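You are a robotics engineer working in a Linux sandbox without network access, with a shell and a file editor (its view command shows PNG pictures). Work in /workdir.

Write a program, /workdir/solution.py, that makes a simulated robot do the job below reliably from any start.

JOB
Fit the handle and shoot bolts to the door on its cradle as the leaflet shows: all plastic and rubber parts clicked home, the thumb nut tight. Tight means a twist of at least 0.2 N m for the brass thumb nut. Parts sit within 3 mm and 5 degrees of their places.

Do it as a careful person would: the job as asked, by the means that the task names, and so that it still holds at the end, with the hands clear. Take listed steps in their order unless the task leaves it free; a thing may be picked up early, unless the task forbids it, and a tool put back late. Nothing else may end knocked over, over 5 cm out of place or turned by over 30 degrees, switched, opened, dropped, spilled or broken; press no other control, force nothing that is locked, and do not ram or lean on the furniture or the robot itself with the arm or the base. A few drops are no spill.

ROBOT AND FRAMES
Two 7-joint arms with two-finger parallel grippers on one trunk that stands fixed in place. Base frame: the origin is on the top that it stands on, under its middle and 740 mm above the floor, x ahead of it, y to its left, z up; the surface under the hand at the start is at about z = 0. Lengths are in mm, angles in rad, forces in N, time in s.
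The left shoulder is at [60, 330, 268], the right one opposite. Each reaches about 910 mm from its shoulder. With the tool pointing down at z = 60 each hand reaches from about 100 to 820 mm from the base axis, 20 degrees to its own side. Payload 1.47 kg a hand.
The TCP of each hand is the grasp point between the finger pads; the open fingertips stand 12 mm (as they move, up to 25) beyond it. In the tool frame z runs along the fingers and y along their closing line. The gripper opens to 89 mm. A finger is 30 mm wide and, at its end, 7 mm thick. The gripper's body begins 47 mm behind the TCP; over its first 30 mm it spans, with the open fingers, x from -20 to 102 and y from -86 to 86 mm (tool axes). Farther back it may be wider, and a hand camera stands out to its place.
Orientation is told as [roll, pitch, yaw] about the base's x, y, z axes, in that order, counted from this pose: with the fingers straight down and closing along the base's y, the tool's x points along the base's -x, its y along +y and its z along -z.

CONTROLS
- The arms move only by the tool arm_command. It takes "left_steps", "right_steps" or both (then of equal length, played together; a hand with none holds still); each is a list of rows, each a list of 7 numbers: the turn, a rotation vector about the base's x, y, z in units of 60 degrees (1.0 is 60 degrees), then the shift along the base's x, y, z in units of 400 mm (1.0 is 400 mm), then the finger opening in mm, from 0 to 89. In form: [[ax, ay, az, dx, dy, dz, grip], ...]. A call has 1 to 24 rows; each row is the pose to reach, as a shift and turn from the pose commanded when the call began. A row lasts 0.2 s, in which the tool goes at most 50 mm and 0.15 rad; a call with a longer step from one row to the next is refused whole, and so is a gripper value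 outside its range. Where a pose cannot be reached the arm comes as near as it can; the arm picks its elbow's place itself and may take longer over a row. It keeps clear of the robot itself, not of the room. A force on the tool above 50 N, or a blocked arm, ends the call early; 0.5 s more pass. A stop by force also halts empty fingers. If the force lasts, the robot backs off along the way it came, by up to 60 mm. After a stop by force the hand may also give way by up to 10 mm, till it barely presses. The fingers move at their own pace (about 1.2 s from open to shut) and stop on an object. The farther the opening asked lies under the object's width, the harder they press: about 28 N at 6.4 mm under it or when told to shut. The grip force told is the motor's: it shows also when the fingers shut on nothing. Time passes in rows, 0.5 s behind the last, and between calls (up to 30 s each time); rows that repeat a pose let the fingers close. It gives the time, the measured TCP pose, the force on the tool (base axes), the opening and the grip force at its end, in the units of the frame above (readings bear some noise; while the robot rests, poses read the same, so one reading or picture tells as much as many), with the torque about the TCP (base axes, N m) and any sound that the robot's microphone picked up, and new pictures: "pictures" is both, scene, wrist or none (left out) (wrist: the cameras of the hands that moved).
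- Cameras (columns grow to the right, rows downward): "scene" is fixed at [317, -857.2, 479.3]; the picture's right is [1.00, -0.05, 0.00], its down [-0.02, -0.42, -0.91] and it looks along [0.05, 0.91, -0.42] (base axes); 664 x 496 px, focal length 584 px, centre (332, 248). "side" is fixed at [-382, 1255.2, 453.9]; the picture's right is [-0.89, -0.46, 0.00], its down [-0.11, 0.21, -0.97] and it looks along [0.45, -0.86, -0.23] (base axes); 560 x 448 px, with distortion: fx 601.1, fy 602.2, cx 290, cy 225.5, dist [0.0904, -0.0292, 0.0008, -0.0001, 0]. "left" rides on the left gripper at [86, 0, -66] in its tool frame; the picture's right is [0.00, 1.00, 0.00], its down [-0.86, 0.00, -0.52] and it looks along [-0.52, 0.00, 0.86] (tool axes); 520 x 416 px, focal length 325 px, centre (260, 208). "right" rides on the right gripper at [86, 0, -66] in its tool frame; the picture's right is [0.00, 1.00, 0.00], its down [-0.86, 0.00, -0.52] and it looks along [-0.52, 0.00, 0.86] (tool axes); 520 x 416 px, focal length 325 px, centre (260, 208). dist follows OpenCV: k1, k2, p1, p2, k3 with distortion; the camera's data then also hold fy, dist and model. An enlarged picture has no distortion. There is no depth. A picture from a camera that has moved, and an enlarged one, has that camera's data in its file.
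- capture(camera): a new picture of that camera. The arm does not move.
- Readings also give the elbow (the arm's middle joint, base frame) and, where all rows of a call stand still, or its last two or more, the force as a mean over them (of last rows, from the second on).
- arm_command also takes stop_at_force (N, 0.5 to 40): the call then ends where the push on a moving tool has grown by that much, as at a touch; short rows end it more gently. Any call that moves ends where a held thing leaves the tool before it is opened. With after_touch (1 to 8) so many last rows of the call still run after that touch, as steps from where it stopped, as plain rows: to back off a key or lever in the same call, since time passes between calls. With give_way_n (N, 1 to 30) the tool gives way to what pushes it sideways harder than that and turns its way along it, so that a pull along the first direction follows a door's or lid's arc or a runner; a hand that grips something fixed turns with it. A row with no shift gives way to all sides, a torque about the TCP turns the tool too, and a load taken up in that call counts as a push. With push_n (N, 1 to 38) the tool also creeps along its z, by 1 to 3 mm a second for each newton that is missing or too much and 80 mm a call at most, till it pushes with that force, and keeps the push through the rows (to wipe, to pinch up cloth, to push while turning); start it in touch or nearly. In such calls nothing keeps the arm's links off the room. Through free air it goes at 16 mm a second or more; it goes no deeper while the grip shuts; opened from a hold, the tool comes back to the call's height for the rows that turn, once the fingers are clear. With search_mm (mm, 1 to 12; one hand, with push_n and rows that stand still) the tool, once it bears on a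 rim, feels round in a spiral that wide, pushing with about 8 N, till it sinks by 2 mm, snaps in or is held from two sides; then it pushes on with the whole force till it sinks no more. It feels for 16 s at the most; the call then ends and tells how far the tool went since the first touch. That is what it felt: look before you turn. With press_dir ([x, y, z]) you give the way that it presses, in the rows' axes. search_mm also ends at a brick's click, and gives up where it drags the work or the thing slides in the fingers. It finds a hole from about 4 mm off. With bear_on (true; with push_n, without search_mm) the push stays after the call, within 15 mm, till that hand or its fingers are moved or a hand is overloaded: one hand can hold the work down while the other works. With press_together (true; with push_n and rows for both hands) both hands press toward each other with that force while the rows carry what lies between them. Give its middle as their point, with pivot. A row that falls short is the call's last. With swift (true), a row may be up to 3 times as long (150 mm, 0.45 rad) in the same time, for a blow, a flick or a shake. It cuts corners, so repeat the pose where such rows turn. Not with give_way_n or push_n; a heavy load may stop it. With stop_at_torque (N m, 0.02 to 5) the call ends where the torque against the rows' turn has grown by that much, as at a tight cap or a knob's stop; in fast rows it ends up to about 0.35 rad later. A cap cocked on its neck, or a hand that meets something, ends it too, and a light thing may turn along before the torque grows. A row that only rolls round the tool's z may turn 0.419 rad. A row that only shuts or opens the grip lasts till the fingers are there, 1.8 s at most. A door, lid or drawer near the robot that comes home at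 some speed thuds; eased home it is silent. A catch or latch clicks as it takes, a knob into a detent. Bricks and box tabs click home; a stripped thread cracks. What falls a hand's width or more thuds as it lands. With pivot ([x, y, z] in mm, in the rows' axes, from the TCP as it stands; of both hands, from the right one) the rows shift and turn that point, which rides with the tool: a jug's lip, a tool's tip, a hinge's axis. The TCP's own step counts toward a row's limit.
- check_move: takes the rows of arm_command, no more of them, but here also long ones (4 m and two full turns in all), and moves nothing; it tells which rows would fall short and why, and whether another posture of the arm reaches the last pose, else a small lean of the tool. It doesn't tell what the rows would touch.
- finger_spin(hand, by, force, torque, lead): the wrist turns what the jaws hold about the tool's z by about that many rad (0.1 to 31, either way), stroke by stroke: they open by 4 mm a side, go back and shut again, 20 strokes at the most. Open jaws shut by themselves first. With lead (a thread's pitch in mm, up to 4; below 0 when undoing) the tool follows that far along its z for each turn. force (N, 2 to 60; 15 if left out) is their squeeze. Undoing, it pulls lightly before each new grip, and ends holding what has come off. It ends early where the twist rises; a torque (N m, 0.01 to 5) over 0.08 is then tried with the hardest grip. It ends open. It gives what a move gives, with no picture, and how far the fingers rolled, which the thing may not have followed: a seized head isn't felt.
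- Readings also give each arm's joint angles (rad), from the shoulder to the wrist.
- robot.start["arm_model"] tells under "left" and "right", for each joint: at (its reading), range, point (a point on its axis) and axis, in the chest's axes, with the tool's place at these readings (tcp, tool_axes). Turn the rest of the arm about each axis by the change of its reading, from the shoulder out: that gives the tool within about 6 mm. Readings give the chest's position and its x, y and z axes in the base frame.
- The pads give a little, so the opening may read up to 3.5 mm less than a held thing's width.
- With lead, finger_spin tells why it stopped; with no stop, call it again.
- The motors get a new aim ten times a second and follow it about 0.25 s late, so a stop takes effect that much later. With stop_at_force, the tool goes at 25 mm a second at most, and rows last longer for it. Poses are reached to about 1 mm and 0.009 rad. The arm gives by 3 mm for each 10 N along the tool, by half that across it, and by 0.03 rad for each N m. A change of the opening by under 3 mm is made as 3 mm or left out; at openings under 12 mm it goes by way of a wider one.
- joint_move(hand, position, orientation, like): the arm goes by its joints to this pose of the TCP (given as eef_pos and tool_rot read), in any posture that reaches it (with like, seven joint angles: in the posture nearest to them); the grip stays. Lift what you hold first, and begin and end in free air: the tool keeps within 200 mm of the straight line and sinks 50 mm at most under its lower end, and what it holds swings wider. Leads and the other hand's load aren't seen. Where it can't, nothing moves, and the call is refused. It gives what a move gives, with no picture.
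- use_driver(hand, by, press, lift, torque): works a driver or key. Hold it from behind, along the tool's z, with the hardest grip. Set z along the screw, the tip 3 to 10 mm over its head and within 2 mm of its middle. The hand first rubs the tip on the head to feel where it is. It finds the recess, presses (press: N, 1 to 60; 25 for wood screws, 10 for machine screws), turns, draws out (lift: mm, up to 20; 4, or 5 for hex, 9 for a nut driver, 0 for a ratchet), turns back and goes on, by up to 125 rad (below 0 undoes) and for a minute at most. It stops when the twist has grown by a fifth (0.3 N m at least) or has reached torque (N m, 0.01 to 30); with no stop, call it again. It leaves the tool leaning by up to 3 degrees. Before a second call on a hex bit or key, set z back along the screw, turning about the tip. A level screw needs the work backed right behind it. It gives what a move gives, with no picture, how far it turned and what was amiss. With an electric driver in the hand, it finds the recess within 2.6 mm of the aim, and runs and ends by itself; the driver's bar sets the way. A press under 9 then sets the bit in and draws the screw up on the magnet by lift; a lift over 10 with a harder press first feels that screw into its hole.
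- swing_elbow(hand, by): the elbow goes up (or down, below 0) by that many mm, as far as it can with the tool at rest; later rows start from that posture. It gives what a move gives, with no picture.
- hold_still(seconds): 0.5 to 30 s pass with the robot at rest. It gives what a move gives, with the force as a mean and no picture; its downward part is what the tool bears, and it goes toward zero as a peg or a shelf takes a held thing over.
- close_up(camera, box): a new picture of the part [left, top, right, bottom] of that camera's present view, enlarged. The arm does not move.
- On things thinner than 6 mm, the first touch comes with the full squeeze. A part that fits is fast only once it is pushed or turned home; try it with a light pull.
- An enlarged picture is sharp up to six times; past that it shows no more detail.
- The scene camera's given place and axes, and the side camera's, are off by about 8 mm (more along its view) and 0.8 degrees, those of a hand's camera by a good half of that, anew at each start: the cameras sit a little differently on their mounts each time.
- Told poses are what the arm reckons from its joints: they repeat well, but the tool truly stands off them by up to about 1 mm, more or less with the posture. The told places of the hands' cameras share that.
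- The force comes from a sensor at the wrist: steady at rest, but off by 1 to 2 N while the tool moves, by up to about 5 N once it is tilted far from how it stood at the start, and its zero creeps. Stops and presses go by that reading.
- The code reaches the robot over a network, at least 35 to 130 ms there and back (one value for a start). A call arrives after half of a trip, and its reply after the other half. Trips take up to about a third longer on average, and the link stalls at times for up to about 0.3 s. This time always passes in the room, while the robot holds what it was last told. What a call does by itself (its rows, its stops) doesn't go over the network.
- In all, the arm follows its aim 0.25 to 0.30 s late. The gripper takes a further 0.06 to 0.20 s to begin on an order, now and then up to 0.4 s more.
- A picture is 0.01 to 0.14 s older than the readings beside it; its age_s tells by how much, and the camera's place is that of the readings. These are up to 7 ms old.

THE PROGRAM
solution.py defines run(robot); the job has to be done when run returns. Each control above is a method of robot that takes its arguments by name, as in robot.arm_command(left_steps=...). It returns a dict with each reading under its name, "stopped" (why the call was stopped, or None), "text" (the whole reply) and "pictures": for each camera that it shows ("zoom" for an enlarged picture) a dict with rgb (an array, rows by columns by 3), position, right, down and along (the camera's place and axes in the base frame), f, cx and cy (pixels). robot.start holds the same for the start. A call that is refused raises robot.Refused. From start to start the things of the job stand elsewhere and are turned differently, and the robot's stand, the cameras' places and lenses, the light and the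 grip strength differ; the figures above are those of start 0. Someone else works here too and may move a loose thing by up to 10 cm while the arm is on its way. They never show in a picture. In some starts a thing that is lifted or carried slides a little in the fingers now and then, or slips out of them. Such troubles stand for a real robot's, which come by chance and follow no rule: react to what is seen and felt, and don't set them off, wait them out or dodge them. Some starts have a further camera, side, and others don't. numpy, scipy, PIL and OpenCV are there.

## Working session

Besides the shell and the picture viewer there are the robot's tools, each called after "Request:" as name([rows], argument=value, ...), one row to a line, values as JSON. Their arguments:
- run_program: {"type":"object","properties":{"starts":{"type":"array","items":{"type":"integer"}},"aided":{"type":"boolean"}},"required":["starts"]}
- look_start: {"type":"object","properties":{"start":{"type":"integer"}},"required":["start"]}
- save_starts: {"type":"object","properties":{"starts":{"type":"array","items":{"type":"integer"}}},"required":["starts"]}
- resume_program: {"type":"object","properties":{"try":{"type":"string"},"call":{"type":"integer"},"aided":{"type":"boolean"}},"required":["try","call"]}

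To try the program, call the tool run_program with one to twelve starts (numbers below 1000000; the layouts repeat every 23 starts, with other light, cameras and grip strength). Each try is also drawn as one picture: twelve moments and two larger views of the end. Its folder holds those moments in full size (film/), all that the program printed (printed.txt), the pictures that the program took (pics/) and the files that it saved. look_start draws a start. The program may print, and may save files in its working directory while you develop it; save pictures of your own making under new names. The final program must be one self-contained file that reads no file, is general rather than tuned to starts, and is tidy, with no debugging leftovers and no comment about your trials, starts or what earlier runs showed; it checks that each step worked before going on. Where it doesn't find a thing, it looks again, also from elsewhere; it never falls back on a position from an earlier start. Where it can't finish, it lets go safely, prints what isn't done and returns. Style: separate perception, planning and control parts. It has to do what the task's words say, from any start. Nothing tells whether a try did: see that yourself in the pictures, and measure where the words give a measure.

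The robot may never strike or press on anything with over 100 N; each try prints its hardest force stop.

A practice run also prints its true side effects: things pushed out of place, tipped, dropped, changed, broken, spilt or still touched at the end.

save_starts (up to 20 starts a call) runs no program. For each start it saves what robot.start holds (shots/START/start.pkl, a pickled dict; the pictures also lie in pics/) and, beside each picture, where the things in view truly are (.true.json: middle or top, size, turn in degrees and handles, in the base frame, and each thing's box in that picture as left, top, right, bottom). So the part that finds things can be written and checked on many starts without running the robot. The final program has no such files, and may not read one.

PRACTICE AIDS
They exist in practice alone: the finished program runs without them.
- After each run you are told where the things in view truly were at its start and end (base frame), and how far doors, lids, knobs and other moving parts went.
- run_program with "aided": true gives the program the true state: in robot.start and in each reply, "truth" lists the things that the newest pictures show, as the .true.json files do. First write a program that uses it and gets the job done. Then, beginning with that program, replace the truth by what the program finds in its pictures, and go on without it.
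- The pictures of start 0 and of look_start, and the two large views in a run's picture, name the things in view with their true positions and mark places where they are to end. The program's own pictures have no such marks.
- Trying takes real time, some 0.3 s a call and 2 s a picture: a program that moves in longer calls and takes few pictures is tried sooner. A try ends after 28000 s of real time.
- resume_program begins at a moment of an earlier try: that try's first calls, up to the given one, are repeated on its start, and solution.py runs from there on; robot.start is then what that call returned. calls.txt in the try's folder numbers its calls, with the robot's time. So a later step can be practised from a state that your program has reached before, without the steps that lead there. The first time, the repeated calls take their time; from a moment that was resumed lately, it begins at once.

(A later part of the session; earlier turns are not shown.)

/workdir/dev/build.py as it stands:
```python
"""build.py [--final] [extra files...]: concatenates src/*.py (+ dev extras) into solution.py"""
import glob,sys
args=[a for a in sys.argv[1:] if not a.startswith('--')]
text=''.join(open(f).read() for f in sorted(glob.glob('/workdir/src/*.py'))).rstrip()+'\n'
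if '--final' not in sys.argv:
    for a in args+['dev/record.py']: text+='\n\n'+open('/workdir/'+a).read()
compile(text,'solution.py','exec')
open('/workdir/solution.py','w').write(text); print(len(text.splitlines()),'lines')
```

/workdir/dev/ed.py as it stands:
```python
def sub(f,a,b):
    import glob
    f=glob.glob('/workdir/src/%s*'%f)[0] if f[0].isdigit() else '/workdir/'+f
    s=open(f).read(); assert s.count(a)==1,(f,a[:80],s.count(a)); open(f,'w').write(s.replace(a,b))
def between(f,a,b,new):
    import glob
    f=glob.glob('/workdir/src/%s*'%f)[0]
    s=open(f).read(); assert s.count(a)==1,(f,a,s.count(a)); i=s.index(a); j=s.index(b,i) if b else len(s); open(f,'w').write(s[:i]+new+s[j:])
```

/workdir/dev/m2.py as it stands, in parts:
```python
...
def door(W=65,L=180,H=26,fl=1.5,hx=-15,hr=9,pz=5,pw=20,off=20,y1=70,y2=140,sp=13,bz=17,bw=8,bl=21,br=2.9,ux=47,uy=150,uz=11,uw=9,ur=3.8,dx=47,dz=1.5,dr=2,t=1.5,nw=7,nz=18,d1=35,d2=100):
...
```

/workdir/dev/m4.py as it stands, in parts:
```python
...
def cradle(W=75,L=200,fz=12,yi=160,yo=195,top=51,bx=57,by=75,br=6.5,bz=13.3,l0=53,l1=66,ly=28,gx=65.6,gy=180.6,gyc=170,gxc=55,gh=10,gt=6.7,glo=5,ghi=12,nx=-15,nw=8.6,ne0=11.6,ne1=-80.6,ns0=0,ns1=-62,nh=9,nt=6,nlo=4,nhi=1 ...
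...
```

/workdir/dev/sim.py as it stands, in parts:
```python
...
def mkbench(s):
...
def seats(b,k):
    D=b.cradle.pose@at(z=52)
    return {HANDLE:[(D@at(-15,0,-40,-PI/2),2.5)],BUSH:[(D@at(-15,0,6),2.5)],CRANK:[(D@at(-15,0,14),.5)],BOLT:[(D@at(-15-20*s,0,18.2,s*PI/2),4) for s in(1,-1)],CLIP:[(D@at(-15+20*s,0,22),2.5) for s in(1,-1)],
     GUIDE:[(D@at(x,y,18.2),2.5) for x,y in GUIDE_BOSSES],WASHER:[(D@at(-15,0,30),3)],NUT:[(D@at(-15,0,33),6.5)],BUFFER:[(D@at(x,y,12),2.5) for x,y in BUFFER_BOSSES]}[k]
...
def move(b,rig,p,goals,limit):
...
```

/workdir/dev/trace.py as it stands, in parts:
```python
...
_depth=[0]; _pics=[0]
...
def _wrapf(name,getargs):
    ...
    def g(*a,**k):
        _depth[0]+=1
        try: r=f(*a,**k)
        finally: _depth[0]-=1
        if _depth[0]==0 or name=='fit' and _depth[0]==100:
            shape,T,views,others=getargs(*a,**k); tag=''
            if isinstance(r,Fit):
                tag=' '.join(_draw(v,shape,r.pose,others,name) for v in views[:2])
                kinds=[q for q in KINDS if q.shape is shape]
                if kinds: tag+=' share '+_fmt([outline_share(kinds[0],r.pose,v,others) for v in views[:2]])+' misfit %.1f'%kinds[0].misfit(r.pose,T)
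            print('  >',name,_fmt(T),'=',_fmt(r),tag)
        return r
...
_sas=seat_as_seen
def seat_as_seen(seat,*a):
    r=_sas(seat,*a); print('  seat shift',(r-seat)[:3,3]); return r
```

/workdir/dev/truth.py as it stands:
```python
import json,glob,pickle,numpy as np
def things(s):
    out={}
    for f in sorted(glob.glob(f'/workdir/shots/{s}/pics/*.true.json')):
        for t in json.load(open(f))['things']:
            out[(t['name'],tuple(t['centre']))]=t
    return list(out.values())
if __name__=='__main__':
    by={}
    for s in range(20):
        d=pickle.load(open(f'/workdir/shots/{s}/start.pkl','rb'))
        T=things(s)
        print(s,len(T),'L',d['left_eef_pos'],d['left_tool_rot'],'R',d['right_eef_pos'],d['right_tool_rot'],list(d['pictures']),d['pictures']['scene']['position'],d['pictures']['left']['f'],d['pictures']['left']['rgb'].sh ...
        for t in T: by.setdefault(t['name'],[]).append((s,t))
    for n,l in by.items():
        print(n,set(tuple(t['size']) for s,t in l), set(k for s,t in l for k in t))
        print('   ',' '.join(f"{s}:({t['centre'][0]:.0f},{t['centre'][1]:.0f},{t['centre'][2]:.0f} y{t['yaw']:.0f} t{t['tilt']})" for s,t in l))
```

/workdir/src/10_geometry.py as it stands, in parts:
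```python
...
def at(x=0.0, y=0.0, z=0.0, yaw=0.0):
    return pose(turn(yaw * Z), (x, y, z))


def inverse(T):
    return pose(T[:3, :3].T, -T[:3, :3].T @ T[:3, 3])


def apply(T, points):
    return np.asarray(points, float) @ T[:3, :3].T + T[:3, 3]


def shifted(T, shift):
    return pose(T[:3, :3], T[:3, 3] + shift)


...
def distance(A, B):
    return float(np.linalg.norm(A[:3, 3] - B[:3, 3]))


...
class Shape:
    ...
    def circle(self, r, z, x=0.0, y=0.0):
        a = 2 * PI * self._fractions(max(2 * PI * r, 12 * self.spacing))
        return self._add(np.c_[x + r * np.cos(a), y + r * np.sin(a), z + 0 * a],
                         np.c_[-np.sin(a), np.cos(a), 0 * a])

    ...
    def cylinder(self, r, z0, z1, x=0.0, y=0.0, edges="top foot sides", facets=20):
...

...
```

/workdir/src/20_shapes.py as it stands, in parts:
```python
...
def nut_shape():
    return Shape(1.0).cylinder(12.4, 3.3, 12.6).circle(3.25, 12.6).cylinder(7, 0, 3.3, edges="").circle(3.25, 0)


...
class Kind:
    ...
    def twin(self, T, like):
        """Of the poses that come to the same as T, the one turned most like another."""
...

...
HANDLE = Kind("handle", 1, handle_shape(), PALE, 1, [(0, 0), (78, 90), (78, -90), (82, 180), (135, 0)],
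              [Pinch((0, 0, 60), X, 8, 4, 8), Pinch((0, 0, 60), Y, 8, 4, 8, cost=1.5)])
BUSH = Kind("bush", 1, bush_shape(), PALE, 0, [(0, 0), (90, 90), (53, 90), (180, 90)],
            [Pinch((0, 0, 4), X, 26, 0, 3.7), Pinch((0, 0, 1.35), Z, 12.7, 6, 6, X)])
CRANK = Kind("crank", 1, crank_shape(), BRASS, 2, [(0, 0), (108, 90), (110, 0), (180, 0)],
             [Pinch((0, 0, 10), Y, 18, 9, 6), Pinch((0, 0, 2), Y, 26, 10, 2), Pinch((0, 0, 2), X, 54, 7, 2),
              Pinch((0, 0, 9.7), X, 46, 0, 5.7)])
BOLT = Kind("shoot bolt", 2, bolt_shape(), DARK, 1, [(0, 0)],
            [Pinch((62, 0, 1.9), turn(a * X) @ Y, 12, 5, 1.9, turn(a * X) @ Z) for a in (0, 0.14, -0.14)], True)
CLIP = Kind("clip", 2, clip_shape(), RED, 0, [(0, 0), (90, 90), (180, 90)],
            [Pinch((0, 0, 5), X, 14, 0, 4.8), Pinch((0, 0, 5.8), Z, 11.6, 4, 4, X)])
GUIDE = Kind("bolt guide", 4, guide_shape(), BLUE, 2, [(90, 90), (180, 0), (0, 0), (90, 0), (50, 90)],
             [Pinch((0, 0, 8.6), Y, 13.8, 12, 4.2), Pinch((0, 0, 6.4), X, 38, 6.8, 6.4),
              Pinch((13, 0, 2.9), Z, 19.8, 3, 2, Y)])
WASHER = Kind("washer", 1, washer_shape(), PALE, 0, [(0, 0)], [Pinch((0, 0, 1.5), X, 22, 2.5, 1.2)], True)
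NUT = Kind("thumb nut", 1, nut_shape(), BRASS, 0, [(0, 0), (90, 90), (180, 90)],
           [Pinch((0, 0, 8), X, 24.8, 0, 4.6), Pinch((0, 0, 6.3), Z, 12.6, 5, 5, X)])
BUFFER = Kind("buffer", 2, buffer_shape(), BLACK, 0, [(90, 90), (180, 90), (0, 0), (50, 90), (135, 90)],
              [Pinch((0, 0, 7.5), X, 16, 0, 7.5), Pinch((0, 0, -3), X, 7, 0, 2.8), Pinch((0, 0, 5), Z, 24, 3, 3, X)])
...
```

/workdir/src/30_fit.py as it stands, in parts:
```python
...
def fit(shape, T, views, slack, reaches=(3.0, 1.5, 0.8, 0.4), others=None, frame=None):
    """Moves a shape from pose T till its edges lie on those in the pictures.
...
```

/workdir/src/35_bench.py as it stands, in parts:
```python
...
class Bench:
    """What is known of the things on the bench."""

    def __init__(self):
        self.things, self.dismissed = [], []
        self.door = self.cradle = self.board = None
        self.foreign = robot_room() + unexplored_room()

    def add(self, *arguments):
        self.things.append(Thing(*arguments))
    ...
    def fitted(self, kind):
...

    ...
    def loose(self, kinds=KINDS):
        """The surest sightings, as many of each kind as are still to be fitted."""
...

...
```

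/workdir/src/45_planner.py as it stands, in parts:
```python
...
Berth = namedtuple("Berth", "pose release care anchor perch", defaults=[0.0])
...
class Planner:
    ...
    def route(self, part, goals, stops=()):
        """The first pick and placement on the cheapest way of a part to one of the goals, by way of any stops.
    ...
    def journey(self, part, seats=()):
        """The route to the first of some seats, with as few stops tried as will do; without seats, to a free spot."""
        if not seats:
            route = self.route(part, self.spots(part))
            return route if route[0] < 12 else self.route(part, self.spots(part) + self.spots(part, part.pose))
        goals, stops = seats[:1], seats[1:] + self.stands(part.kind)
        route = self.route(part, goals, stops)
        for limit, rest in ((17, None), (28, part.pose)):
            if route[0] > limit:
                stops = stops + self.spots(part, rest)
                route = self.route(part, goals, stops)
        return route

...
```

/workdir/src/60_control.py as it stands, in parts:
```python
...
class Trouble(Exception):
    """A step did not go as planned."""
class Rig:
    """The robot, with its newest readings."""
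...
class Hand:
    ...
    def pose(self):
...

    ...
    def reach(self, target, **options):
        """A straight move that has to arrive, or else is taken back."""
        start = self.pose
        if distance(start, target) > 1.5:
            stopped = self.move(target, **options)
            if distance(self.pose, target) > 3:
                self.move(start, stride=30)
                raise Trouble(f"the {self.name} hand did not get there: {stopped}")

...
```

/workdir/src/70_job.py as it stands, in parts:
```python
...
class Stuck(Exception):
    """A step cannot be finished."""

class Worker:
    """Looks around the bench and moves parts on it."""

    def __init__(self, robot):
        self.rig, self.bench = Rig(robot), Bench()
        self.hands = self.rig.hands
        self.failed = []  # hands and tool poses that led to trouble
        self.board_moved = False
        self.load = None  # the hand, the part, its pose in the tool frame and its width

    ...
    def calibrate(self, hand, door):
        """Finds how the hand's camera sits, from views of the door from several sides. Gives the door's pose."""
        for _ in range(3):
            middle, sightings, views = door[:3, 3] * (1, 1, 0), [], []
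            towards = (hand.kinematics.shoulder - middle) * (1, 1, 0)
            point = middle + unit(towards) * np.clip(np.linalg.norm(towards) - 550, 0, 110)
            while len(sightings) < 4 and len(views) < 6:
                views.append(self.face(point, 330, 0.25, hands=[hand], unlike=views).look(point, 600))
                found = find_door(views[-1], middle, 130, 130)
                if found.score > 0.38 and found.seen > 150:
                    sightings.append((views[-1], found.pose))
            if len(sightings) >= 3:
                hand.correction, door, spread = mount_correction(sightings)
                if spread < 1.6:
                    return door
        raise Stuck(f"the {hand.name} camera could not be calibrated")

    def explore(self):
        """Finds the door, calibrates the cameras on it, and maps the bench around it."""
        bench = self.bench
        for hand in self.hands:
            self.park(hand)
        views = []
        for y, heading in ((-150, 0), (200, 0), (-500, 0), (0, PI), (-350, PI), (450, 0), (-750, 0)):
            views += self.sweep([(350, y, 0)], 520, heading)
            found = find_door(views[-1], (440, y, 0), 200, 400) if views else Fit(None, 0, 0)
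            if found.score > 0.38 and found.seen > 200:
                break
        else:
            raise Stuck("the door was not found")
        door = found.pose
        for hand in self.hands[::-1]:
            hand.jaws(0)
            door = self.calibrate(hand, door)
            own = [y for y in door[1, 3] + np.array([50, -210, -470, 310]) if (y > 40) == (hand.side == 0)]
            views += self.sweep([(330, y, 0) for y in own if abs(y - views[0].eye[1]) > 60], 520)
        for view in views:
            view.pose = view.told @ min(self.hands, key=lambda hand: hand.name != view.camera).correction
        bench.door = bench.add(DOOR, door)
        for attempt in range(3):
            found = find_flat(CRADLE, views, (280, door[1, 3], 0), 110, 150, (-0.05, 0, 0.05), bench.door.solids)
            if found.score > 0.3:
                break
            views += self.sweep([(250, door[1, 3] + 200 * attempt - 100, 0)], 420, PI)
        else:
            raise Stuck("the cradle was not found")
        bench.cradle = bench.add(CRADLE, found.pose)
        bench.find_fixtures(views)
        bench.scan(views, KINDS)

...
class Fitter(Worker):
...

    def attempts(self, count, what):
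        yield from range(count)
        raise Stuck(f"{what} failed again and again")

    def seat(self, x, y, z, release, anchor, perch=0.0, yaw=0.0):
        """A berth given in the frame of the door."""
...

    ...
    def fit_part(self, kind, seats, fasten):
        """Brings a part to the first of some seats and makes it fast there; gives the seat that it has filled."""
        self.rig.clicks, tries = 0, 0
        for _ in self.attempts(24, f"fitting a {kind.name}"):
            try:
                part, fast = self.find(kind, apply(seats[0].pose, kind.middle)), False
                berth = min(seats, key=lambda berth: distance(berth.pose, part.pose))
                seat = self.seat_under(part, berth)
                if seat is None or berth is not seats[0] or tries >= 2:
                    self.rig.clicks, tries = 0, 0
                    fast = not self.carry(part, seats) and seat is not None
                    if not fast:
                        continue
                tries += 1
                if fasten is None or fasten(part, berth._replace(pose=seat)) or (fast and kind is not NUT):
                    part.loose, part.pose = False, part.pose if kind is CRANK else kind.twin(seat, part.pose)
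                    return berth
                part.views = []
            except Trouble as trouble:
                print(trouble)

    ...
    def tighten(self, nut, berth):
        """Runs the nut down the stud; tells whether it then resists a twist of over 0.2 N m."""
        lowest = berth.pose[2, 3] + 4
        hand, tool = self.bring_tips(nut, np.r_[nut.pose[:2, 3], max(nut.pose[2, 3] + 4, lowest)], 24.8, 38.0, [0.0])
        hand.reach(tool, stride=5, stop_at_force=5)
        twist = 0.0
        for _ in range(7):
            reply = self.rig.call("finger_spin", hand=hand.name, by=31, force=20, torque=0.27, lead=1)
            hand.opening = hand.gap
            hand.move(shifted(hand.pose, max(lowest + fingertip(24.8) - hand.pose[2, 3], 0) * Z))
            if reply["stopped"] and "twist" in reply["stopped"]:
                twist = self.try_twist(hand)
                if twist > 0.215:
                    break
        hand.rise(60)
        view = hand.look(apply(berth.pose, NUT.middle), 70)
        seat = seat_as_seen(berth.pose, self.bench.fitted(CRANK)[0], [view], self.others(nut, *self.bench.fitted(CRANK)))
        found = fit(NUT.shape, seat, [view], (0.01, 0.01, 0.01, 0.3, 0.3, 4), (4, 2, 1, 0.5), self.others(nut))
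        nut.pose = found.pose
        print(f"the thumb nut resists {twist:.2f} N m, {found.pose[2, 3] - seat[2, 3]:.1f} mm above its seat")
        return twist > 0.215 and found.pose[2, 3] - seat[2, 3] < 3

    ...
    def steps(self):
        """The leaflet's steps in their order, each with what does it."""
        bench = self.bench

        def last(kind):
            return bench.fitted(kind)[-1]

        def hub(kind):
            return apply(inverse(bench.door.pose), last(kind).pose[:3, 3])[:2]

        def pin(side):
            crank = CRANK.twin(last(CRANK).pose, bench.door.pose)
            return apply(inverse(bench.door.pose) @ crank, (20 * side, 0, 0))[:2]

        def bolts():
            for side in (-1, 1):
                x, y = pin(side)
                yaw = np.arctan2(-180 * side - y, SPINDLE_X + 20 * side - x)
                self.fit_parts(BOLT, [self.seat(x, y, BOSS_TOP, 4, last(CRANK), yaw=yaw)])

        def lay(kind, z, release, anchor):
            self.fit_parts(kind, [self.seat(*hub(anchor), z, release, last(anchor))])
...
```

View /tmp/a.png

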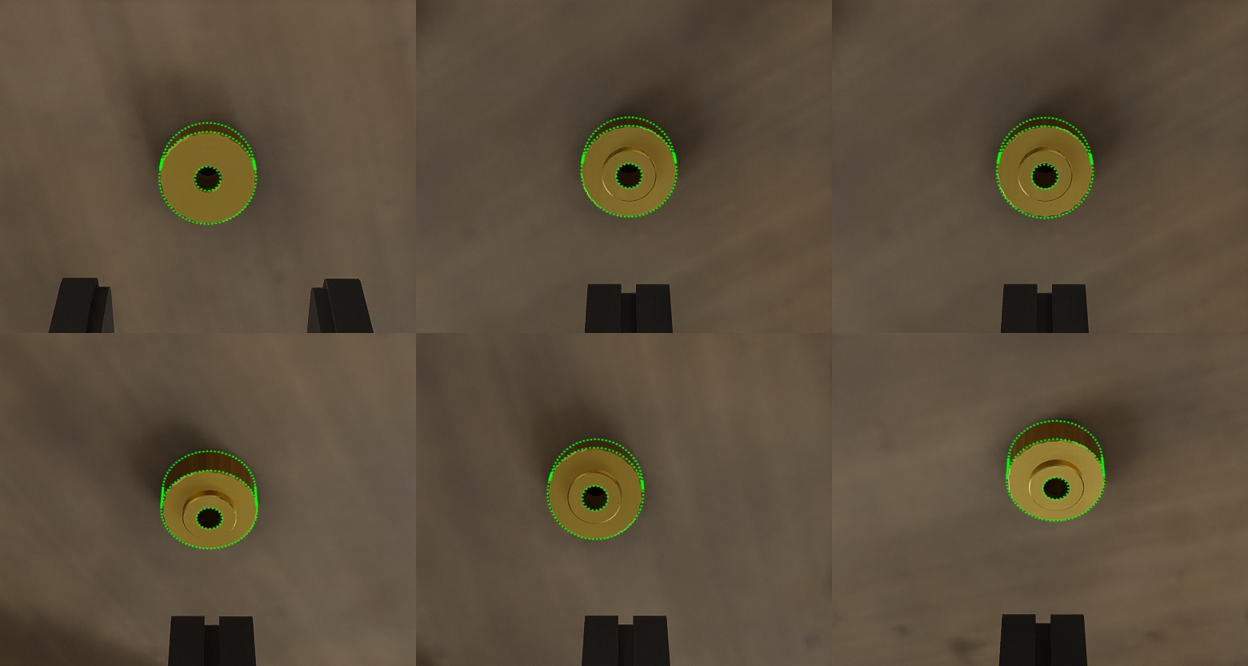

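```bash
cd /workdir/dev && cat > /tmp/e34.py <<'E'
from ed import *
sub('45','''        for limit, rest in ((17, None), (28, part.pose)):
            if route[0] > limit:''','''        for limit, rest in zip((17, 28, 45), (None, part.pose, *part.kind.rests[1:2])):
            if route[0] > limit:''')
sub('45','''        """The route to the first of some seats, with as few stops tried as will do; without seats, to a free spot."""
        if not seats:''','''        """The route to the first of some seats, with as few stops tried as will do; without seats, to a free spot.

        At a stop the part stands on the board, or lies in its usual way, as it does now, or on its side.
        """
        if not seats:''')
sub('20','.cylinder(7, 0, 3.3, edges="").circle(3.25, 0)','.cylinder(7, 0, 3.3, edges="foot").circle(3.25, 0)')
sub('60','''            if distance(self.pose, target) > 3:
                self.move(start''','''            if distance(self.pose, target) > (3 if stopped else 8):
                self.move(start''')
sub('70','''    def explore(self):
        """Finds the door, calibrates the cameras on it, and maps the bench around it."""
        bench = self.bench
''','''    def explore(self):
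        for _ in self.attempts(3, "looking at the bench"):
            self.bench = Bench()
            try:
                return self.map_bench()
            except Trouble as trouble:
                print(trouble)

    def map_bench(self):
        """Finds the door, calibrates the cameras on it, and maps the bench around it."""
        bench = self.bench
''')
sub('70','''raise Stuck(f"the {hand.name} camera could''','''raise Trouble(f"the {hand.name} camera could''')
sub('70','raise Stuck("the door was not found")','raise Trouble("the door was not found")')
sub('70','raise Stuck("the cradle was not found")','raise Trouble("the cradle was not found")')
sub('70','''    def attempts(self, count, what):
        yield from range(count)
        raise Stuck(f"{what} failed again and again")

''','')
sub('70','''class Worker:
''','''def attempts(count, what):
    yield from range(count)
    raise Stuck(f"{what} failed again and again")


class Worker:
''')
import re
f='/workdir/src/70_job.py'; s=open(f).read().replace('self.attempts(','attempts('); open(f,'w').write(s)
sub('70','''        """The leaflet's steps in their order, each with what does it."""
        bench = self.bench

        def last(kind):
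            return bench.fitted(kind)[-1]

        def hub(kind):
            return apply(inverse(bench.door.pose), last(kind).pose[:3, 3])[:2]

        def pin(side):
            crank = CRANK.twin(last(CRANK).pose, bench.door.pose)
            return apply(inverse(bench.door.pose) @ crank, (20 * side, 0, 0))[:2]
''','''        """The leaflet's steps in their order, each with what does it."""
        bench = self.bench

        def last(kind):
            return bench.fitted(kind)[-1]

        def hub(kind):
            return apply(inverse(bench.door.pose), last(kind).pose[:3, 3])[:2]

        def pin(side):
            crank = CRANK.twin(last(CRANK).pose, bench.door.pose)
            return apply(inverse(bench.door.pose) @ crank, (20 * side, 0, 0))[:2]
''')
sub('70','''            self.bench = Bench()
            try:''','''            self.bench.clear()
            try:''')
sub('35','''    def __init__(self):
        self.things, self.dismissed = [], []
''','''    def __init__(self):
        self.clear()

    def clear(self):
        self.things, self.dismissed = [], []
''')
sub('70','found.pose[2, 3] - seat[2, 3] < 3','found.pose[2, 3] - seat[2, 3] < 3.5')
sub('dev/trace.py','''    r=_sas(seat,*a); print('  seat shift',(r-seat)[:3,3]); return r''','''    _depth[0]+=1
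    try: r=_sas(seat,*a)
    finally: _depth[0]-=1
    fit(a[0].shape,shifted(a[0].pose,(r-seat)[:3,3]),a[1],(0.002,0.002,0.02,.3,.3,0.3),(1,.4),a[2]); print('  seat shift',(r-seat)[:3,3]); return r''')
E
PYTHONPATH=. python /tmp/e34.py && cd .. && python dev/build.py dev/trace.py && sed -n '/^class Shape/,/^def /p' src/*.py | grep -n "def cylinder" -A14
cat > dev/flip.py <<'E'
"""every rest of every kind, from a free place: is there a route?"""
from sim import *
s=int(sys.argv[1]); b,R=mkbench(s); rig=Rig(R); cy=b.cradle.pose[1,3]
for k in(HANDLE,BUSH,CRANK,BOLT,CLIP,GUIDE,WASHER,NUT,BUFFER):
    if k is BUSH: b.door.pose=b.cradle.pose@at(z=52)
    S=[Berth(T,rel,10,b.door) for T,rel in seats(b,k)]; ps=b.loose([k])
    for i,rest in enumerate(k.rests[1:] if k.name.split()[-1] in sys.argv[2:] else []):
        t=time.time(); ps[0].pose=at(*((470,cy-60) if k is not HANDLE else (500,cy+260)),0,0.7+i)@rest; print(k.name,'rest',i+1); move(b,rig,ps[0],S,0); print('   %.0fs'%(time.time()-t))
    for p,T in zip(ps,S): p.pose=T.pose; p.loose=False
E
cd dev; (timeout 550 python -u flip.py 9 nut crank > /tmp/f1.txt 2>&1 & timeout 550 python -u flip.py 9 bush clip handle guide buffer > /tmp/f2.txt 2>&1; wait); cat /tmp/f1.txt /tmp/f2.txt | cut -c1-420
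```

```text
2667 lines
73:    def cylinder(self, r, z0, z1, x=0.0, y=0.0, edges="top foot sides", facets=20):
74-        return self.cone(r, z0, r, z1, x, y, edges, facets)
75-
76-    def join(self, other, T):
77-        """Adds a shape without round walls at pose T."""
78-        self.solids += other.solids.placed(T)
79-        return self._add(apply(T, other.points), other.tangents @ T[:3, :3].T)
80-
81-    def edges(self, eye):
82-        """Edge points and tangents, with the contours of round walls as seen from the eye."""
83-        points, tangents = [self.points], [self.tangents]
84-        axis, radius, flare = self.walls[:, :3], self.walls[:, 3], self.walls[:, 4]
85-        sight = eye - axis
86-        cosine = (radius + flare * sight[:, 2]) / np.maximum(np.hypot(sight[:, 0], sight[:, 1]), 1e-6)
87-        shown = np.abs(cosine) < 1
crank rest 1
   crank [470, -135, 11] c16.6 r43° w54/70 r0.9>r65° w54/63 r1.1  tip[0.0, 0.7, 8.3] | [448, -64, 8] c0.5 l0° w18/34 r5.0>l0° w18/27 r5.8 goal tip[0.0, 0.0, 5.0]
   6s
crank rest 2
   crank [470, -135, 24] c11.6 r65° w18/34 r3.3>r45° w18/27 r7.3 goal tip[4.9, -0.0, 16.4]
   1s
crank rest 3
   crank [470, -135, 8] c20.6 l35° w54/70 r2.7>l37° w54/63 r1.8  tip[-0.0, 2.9, 6.1] | [448, -64, 11] c14.6 r43° w54/70 r0.9>r65° w54/63 r1.1  tip[0.0, 0.7, 8.3] | [448, -64, 8] c0.6 l0° w18/34 r5.0>l0° w18/27 r5.8 goal tip[0.0, 0.0, 5.0]
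   50s
thumb nut rest 1
   thumb nut [470, -135, 12] c8.5 r56° w25/41 r1.8>r35° w25/34 r6.8 goal tip[0.0, 7.0, -3.0]
   2s
thumb nut rest 2
   thumb nut [470, -135, 6] c14.1 r65° w25/41 r1.4>r25° w25/34 r0.9  tip[0.0, -6.9, -2.0] | [460, -136, 12] c4.8 r65° w25/41 r1.9>r25° w25/34 r2.8 goal tip[-0.0, 2.9, 0.0]
   76s
handle rest 1
   handle [500, 185, 18] c5.2 l53° w8/24 r7.0>l25° w8/17 r44.4 goal tip[-0.0, 2.1, 55.5]
   1s
handle rest 2
   handle [500, 185, 18] c11.9 l13° w8/24 r15.2>l65° w8/17 r56.4  tip[0.0, -5.1, 68.6] | [556, 296, 43] c1.0 l0° w8/24 r53.0>l0° w8/17 r46.1 goal tip[0.0, 0.0, 53.0]
   7s
handle rest 3
  NO PLAN handle [500. 185.  49.] 82.0 shove ('left', array([552., 199.,  27.]), 0, array([-19.,  -5.,   0.])) 11.1s
   handle [481, 180, 49] c11.7 r17° w8/24 r9.0>r65° w8/17 r57.0  tip[-8.7, -0.0, 69.2] | [556, 296, 43] c0.8 l0° w8/24 r53.0>l0° w8/17 r46.1 goal tip[0.0, 0.0, 53.0]
   18s
handle rest 4
  NO PLAN handle [500. 185.  10.] 135.0 shove ('left', array([451., 136.,  27.]), 0, array([14., 14.,  0.])) 12.3s
  NO PLAN handle [514. 199.  10.] 135.0 shove ('right', array([499., 144.,  27.]), 0, array([ 5., 19.,  0.])) 9.9s
  NO PLAN handle [519. 218.  10.] 135.0 shove ('left', array([487., 162.,  27.]), 0, array([10., 17.,  0.])) 7.5s
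  NO PLAN handle [529. 236.  10.] 135.0 shove ('left', array([463., 218.,  27.]), 0, array([19.,  5.,  0.])) 2.8s
  NO PLAN handle [549. 241.  10.] 135.0 shove ('left', array([486., 241.,  27.]), 0, array([20.,  0.,  0.])) 2.8s
  NO PLAN handle [569. 241.  10.] 135.0 shove ('left', array([520., 192.,  27.]), 0, array([14., 14.,  0.])) 2.5s
   142s
bush rest 1
   bush [470, -135, 13] c9.1 r25° w26/42 r1.2>r65° w26/35 r2.7  tip[0.0, 6.1, 10.0] | [448, -136, 6] c0.8 l0° w26/42 r4.0>l0° w26/35 r1.5 goal tip[-0.0, -2.0, -1.0]
   5s
bush rest 2
   bush [470, -135, 11] c4.5 l35° w26/42 r2.0>l18° w26/35 r1.2 goal tip[-0.0, -2.5, 2.7]
   1s
bush rest 3
   bush [470, -135, 6] c18.6 r65° w26/42 r0.5>r25° w26/35 r1.5  tip[0.0, -6.9, -6.0] | [448, -136, 13] c16.2 l25° w26/42 r1.3>l65° w26/35 r1.5 goal tip[-0.0, 6.0, 12.2]
   20s
clip rest 1
   clip [470, -135, 7] c11.4 r45° w14/30 r2.0>r45° w14/23 r2.3 goal tip[0.0, 4.9, -1.4]
   1s
clip rest 2
   clip [470, -135, 6] c16.2 l65° w14/30 r1.6>l25° w14/23 r1.4  tip[0.0, -6.0, -3.2] | [436, -76, 7] c6.5 r65° w14/30 r1.5>r25° w14/23 r1.9 goal tip[-0.0, 7.8, -1.9]
   23s
bolt guide rest 1
   bolt guide [470, -135, 10] c23.3 r25° w38/54 r1.0>r65° w38/47 r2.0  tip[0.0, -2.2, 6.3] | [448, -64, 7] c11.8 r65° w38/54 r2.0>r25° w38/47 r2.9  tip[-0.0, 8.2, 0.4] | [280, -145, 73] c0.9 r0° w14/30 r1.8>r0° w14/23 r4.3 goal tip[0.0, 0.0, 5.6]
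   10s
bolt guide rest 2
   bolt guide [470, -135, 10] c0.4 r0° w14/30 r10.6>r0° w14/23 r2.3 goal tip[0.0, 0.0, 3.6]
   1s
bolt guide rest 3
   bolt guide [470, -135, 19] c13.8 r45° w14/30 r14.1>r45° w14/23 r0.6 goal tip[-4.9, -0.0, 7.9]
   1s
bolt guide rest 4
   bolt guide [470, -135, 8] c5.8 r40° w38/54 r1.3>r10° w38/47 r1.2 goal tip[-0.0, -1.6, 8.7]
   1s
buffer rest 1
   buffer [470, -135, 12] c19.7 l65° w16/32 r1.8>l25° w16/25 r1.4  tip[0.0, -7.0, 1.9] | [436, -76, 8] c11.0 r65° w16/32 r1.4>r25° w16/25 r1.7  tip[-0.0, 6.8, 3.2] | [238, -437, 19] c2.1 r10° w16/32 r1.7>r10° w16/25 r4.7 goal tip[0.0, -2.7, 3.9]
   13s
buffer rest 2
   buffer [470, -135, 12] c1.3 r0° w16/32 r8.5>r0° w16/25 r4.0 goal tip[0.0, -2.0, 1.5]
   2s
buffer rest 3
   buffer [470, -135, 10] c3.7 r40° w16/32 r1.4>r10° w16/25 r5.6 goal tip[0.0, 1.4, 4.2]
   2s
buffer rest 4
   buffer [470, -135, 13] c16.1 l10° w16/32 r2.3>l35° w16/25 r1.6  tip[-0.0, -0.5, 16.9] | [436, -76, 8] c11.3 r65° w16/32 r1.4>r25° w16/25 r1.7  tip[-0.0, 6.8, 3.2] | [238, -437, 19] c2.1 r10° w16/32 r1.7>r10° w16/25 r4.7 goal tip[0.0, -2.7, 3.9]
   12s
```

```bash
cd /workdir && sed -n '1,4p;507,522p' runs/031_start9/calls.txt | cut -c1-150; grep -n "^#5[01][0-9] " runs/031_start9/out.txt | cut -c1-120
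```

```text
1 2.8 s joint_move
2 6.0 s joint_move
3 7.4 s joint_move
4 8.3 s arm_command
507 814.8 s arm_command
508 815.6 s arm_command
509 817.2 s joint_move
510 818.0 s arm_command
511 819.4 s joint_move
512 819.5 s close_up
513 822.8 s joint_move
514 822.9 s close_up
515 823.8 s close_up
516 823.9 s close_up
517 824.0 s close_up
518 824.1 s close_up
519 826.1 s joint_move
520 826.2 s close_up
521 837.5 s joint_move
522 837.6 s close_up
1074:#501 t807.1 joint  r 477.5,-469.2,115.3 -0.002,0.248,1.311 F0.2,0.5,-0.2 g30.4/0  
1080:#503 t809.4 joint  r 476.1,-477.1,82.2 -0.002,0.001,0.783 F0.1,0.8,0.3 g30.4/0  
1081:#504 t810.4 arm_c  r 476.5,-477.1,81.8 -0.002,0.001,0.783 F0.1,0.6,0.2 g40.4/0  
1083:#506 t813.4 arm_c {'stop_at_force': 5} r 476.7,-476.8,27.6 0.0,0.001,0.783 F0.1,0.3,0.0 g40.4/0  
1084:#507 t814.8 arm_c  r 476.6,-476.6,27.5 0.0,0.002,0.793 F-0.1,0.9,0.0 g24.4/28  
1085:#508 t815.6 arm_c  r 476.4,-475.7,57.5 0.0,0.002,0.793 F-0.1,0.7,-0.1 g24.4/28  
1088:#509 t817.2 joint  r 448.8,-252.2,107.5 -0.005,0.012,1.565 F-0.4,2.1,0.4 g0.0/20 stopped (right hand): the held thi
1090:#510 t818.0 arm_c  r 449.5,-256.1,136.9 -0.005,0.012,1.557 F0.1,0.5,0.4 g0.0/19  
1093:#511 t819.4 joint  r 449.2,-243.0,116.5 0.002,0.253,1.571 F0.1,0.4,-0.2 g0.0/20  
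1095:#513 t822.8 joint  r 472.2,-251.7,114.8 0.003,-0.051,3.138 F0.0,0.6,0.3 g0.0/20  
1100:#519 t826.1 joint  r 490.9,-313.8,115.7 0.0,0.25,2.62 F0.2,0.8,0.4 g0.0/19  
```

```bash
cd /workdir && ls && wc -l src/*.py solution.py
```

```text
dev
pics
runs
shots
solution.py
src
start0
   267 src/10_geometry.py
   295 src/20_shapes.py
   225 src/30_fit.py
   342 src/35_bench.py
    80 src/40_kinematics.py
   433 src/45_planner.py
   193 src/60_control.py
   726 src/70_job.py
  2667 solution.py
  5228 total
```

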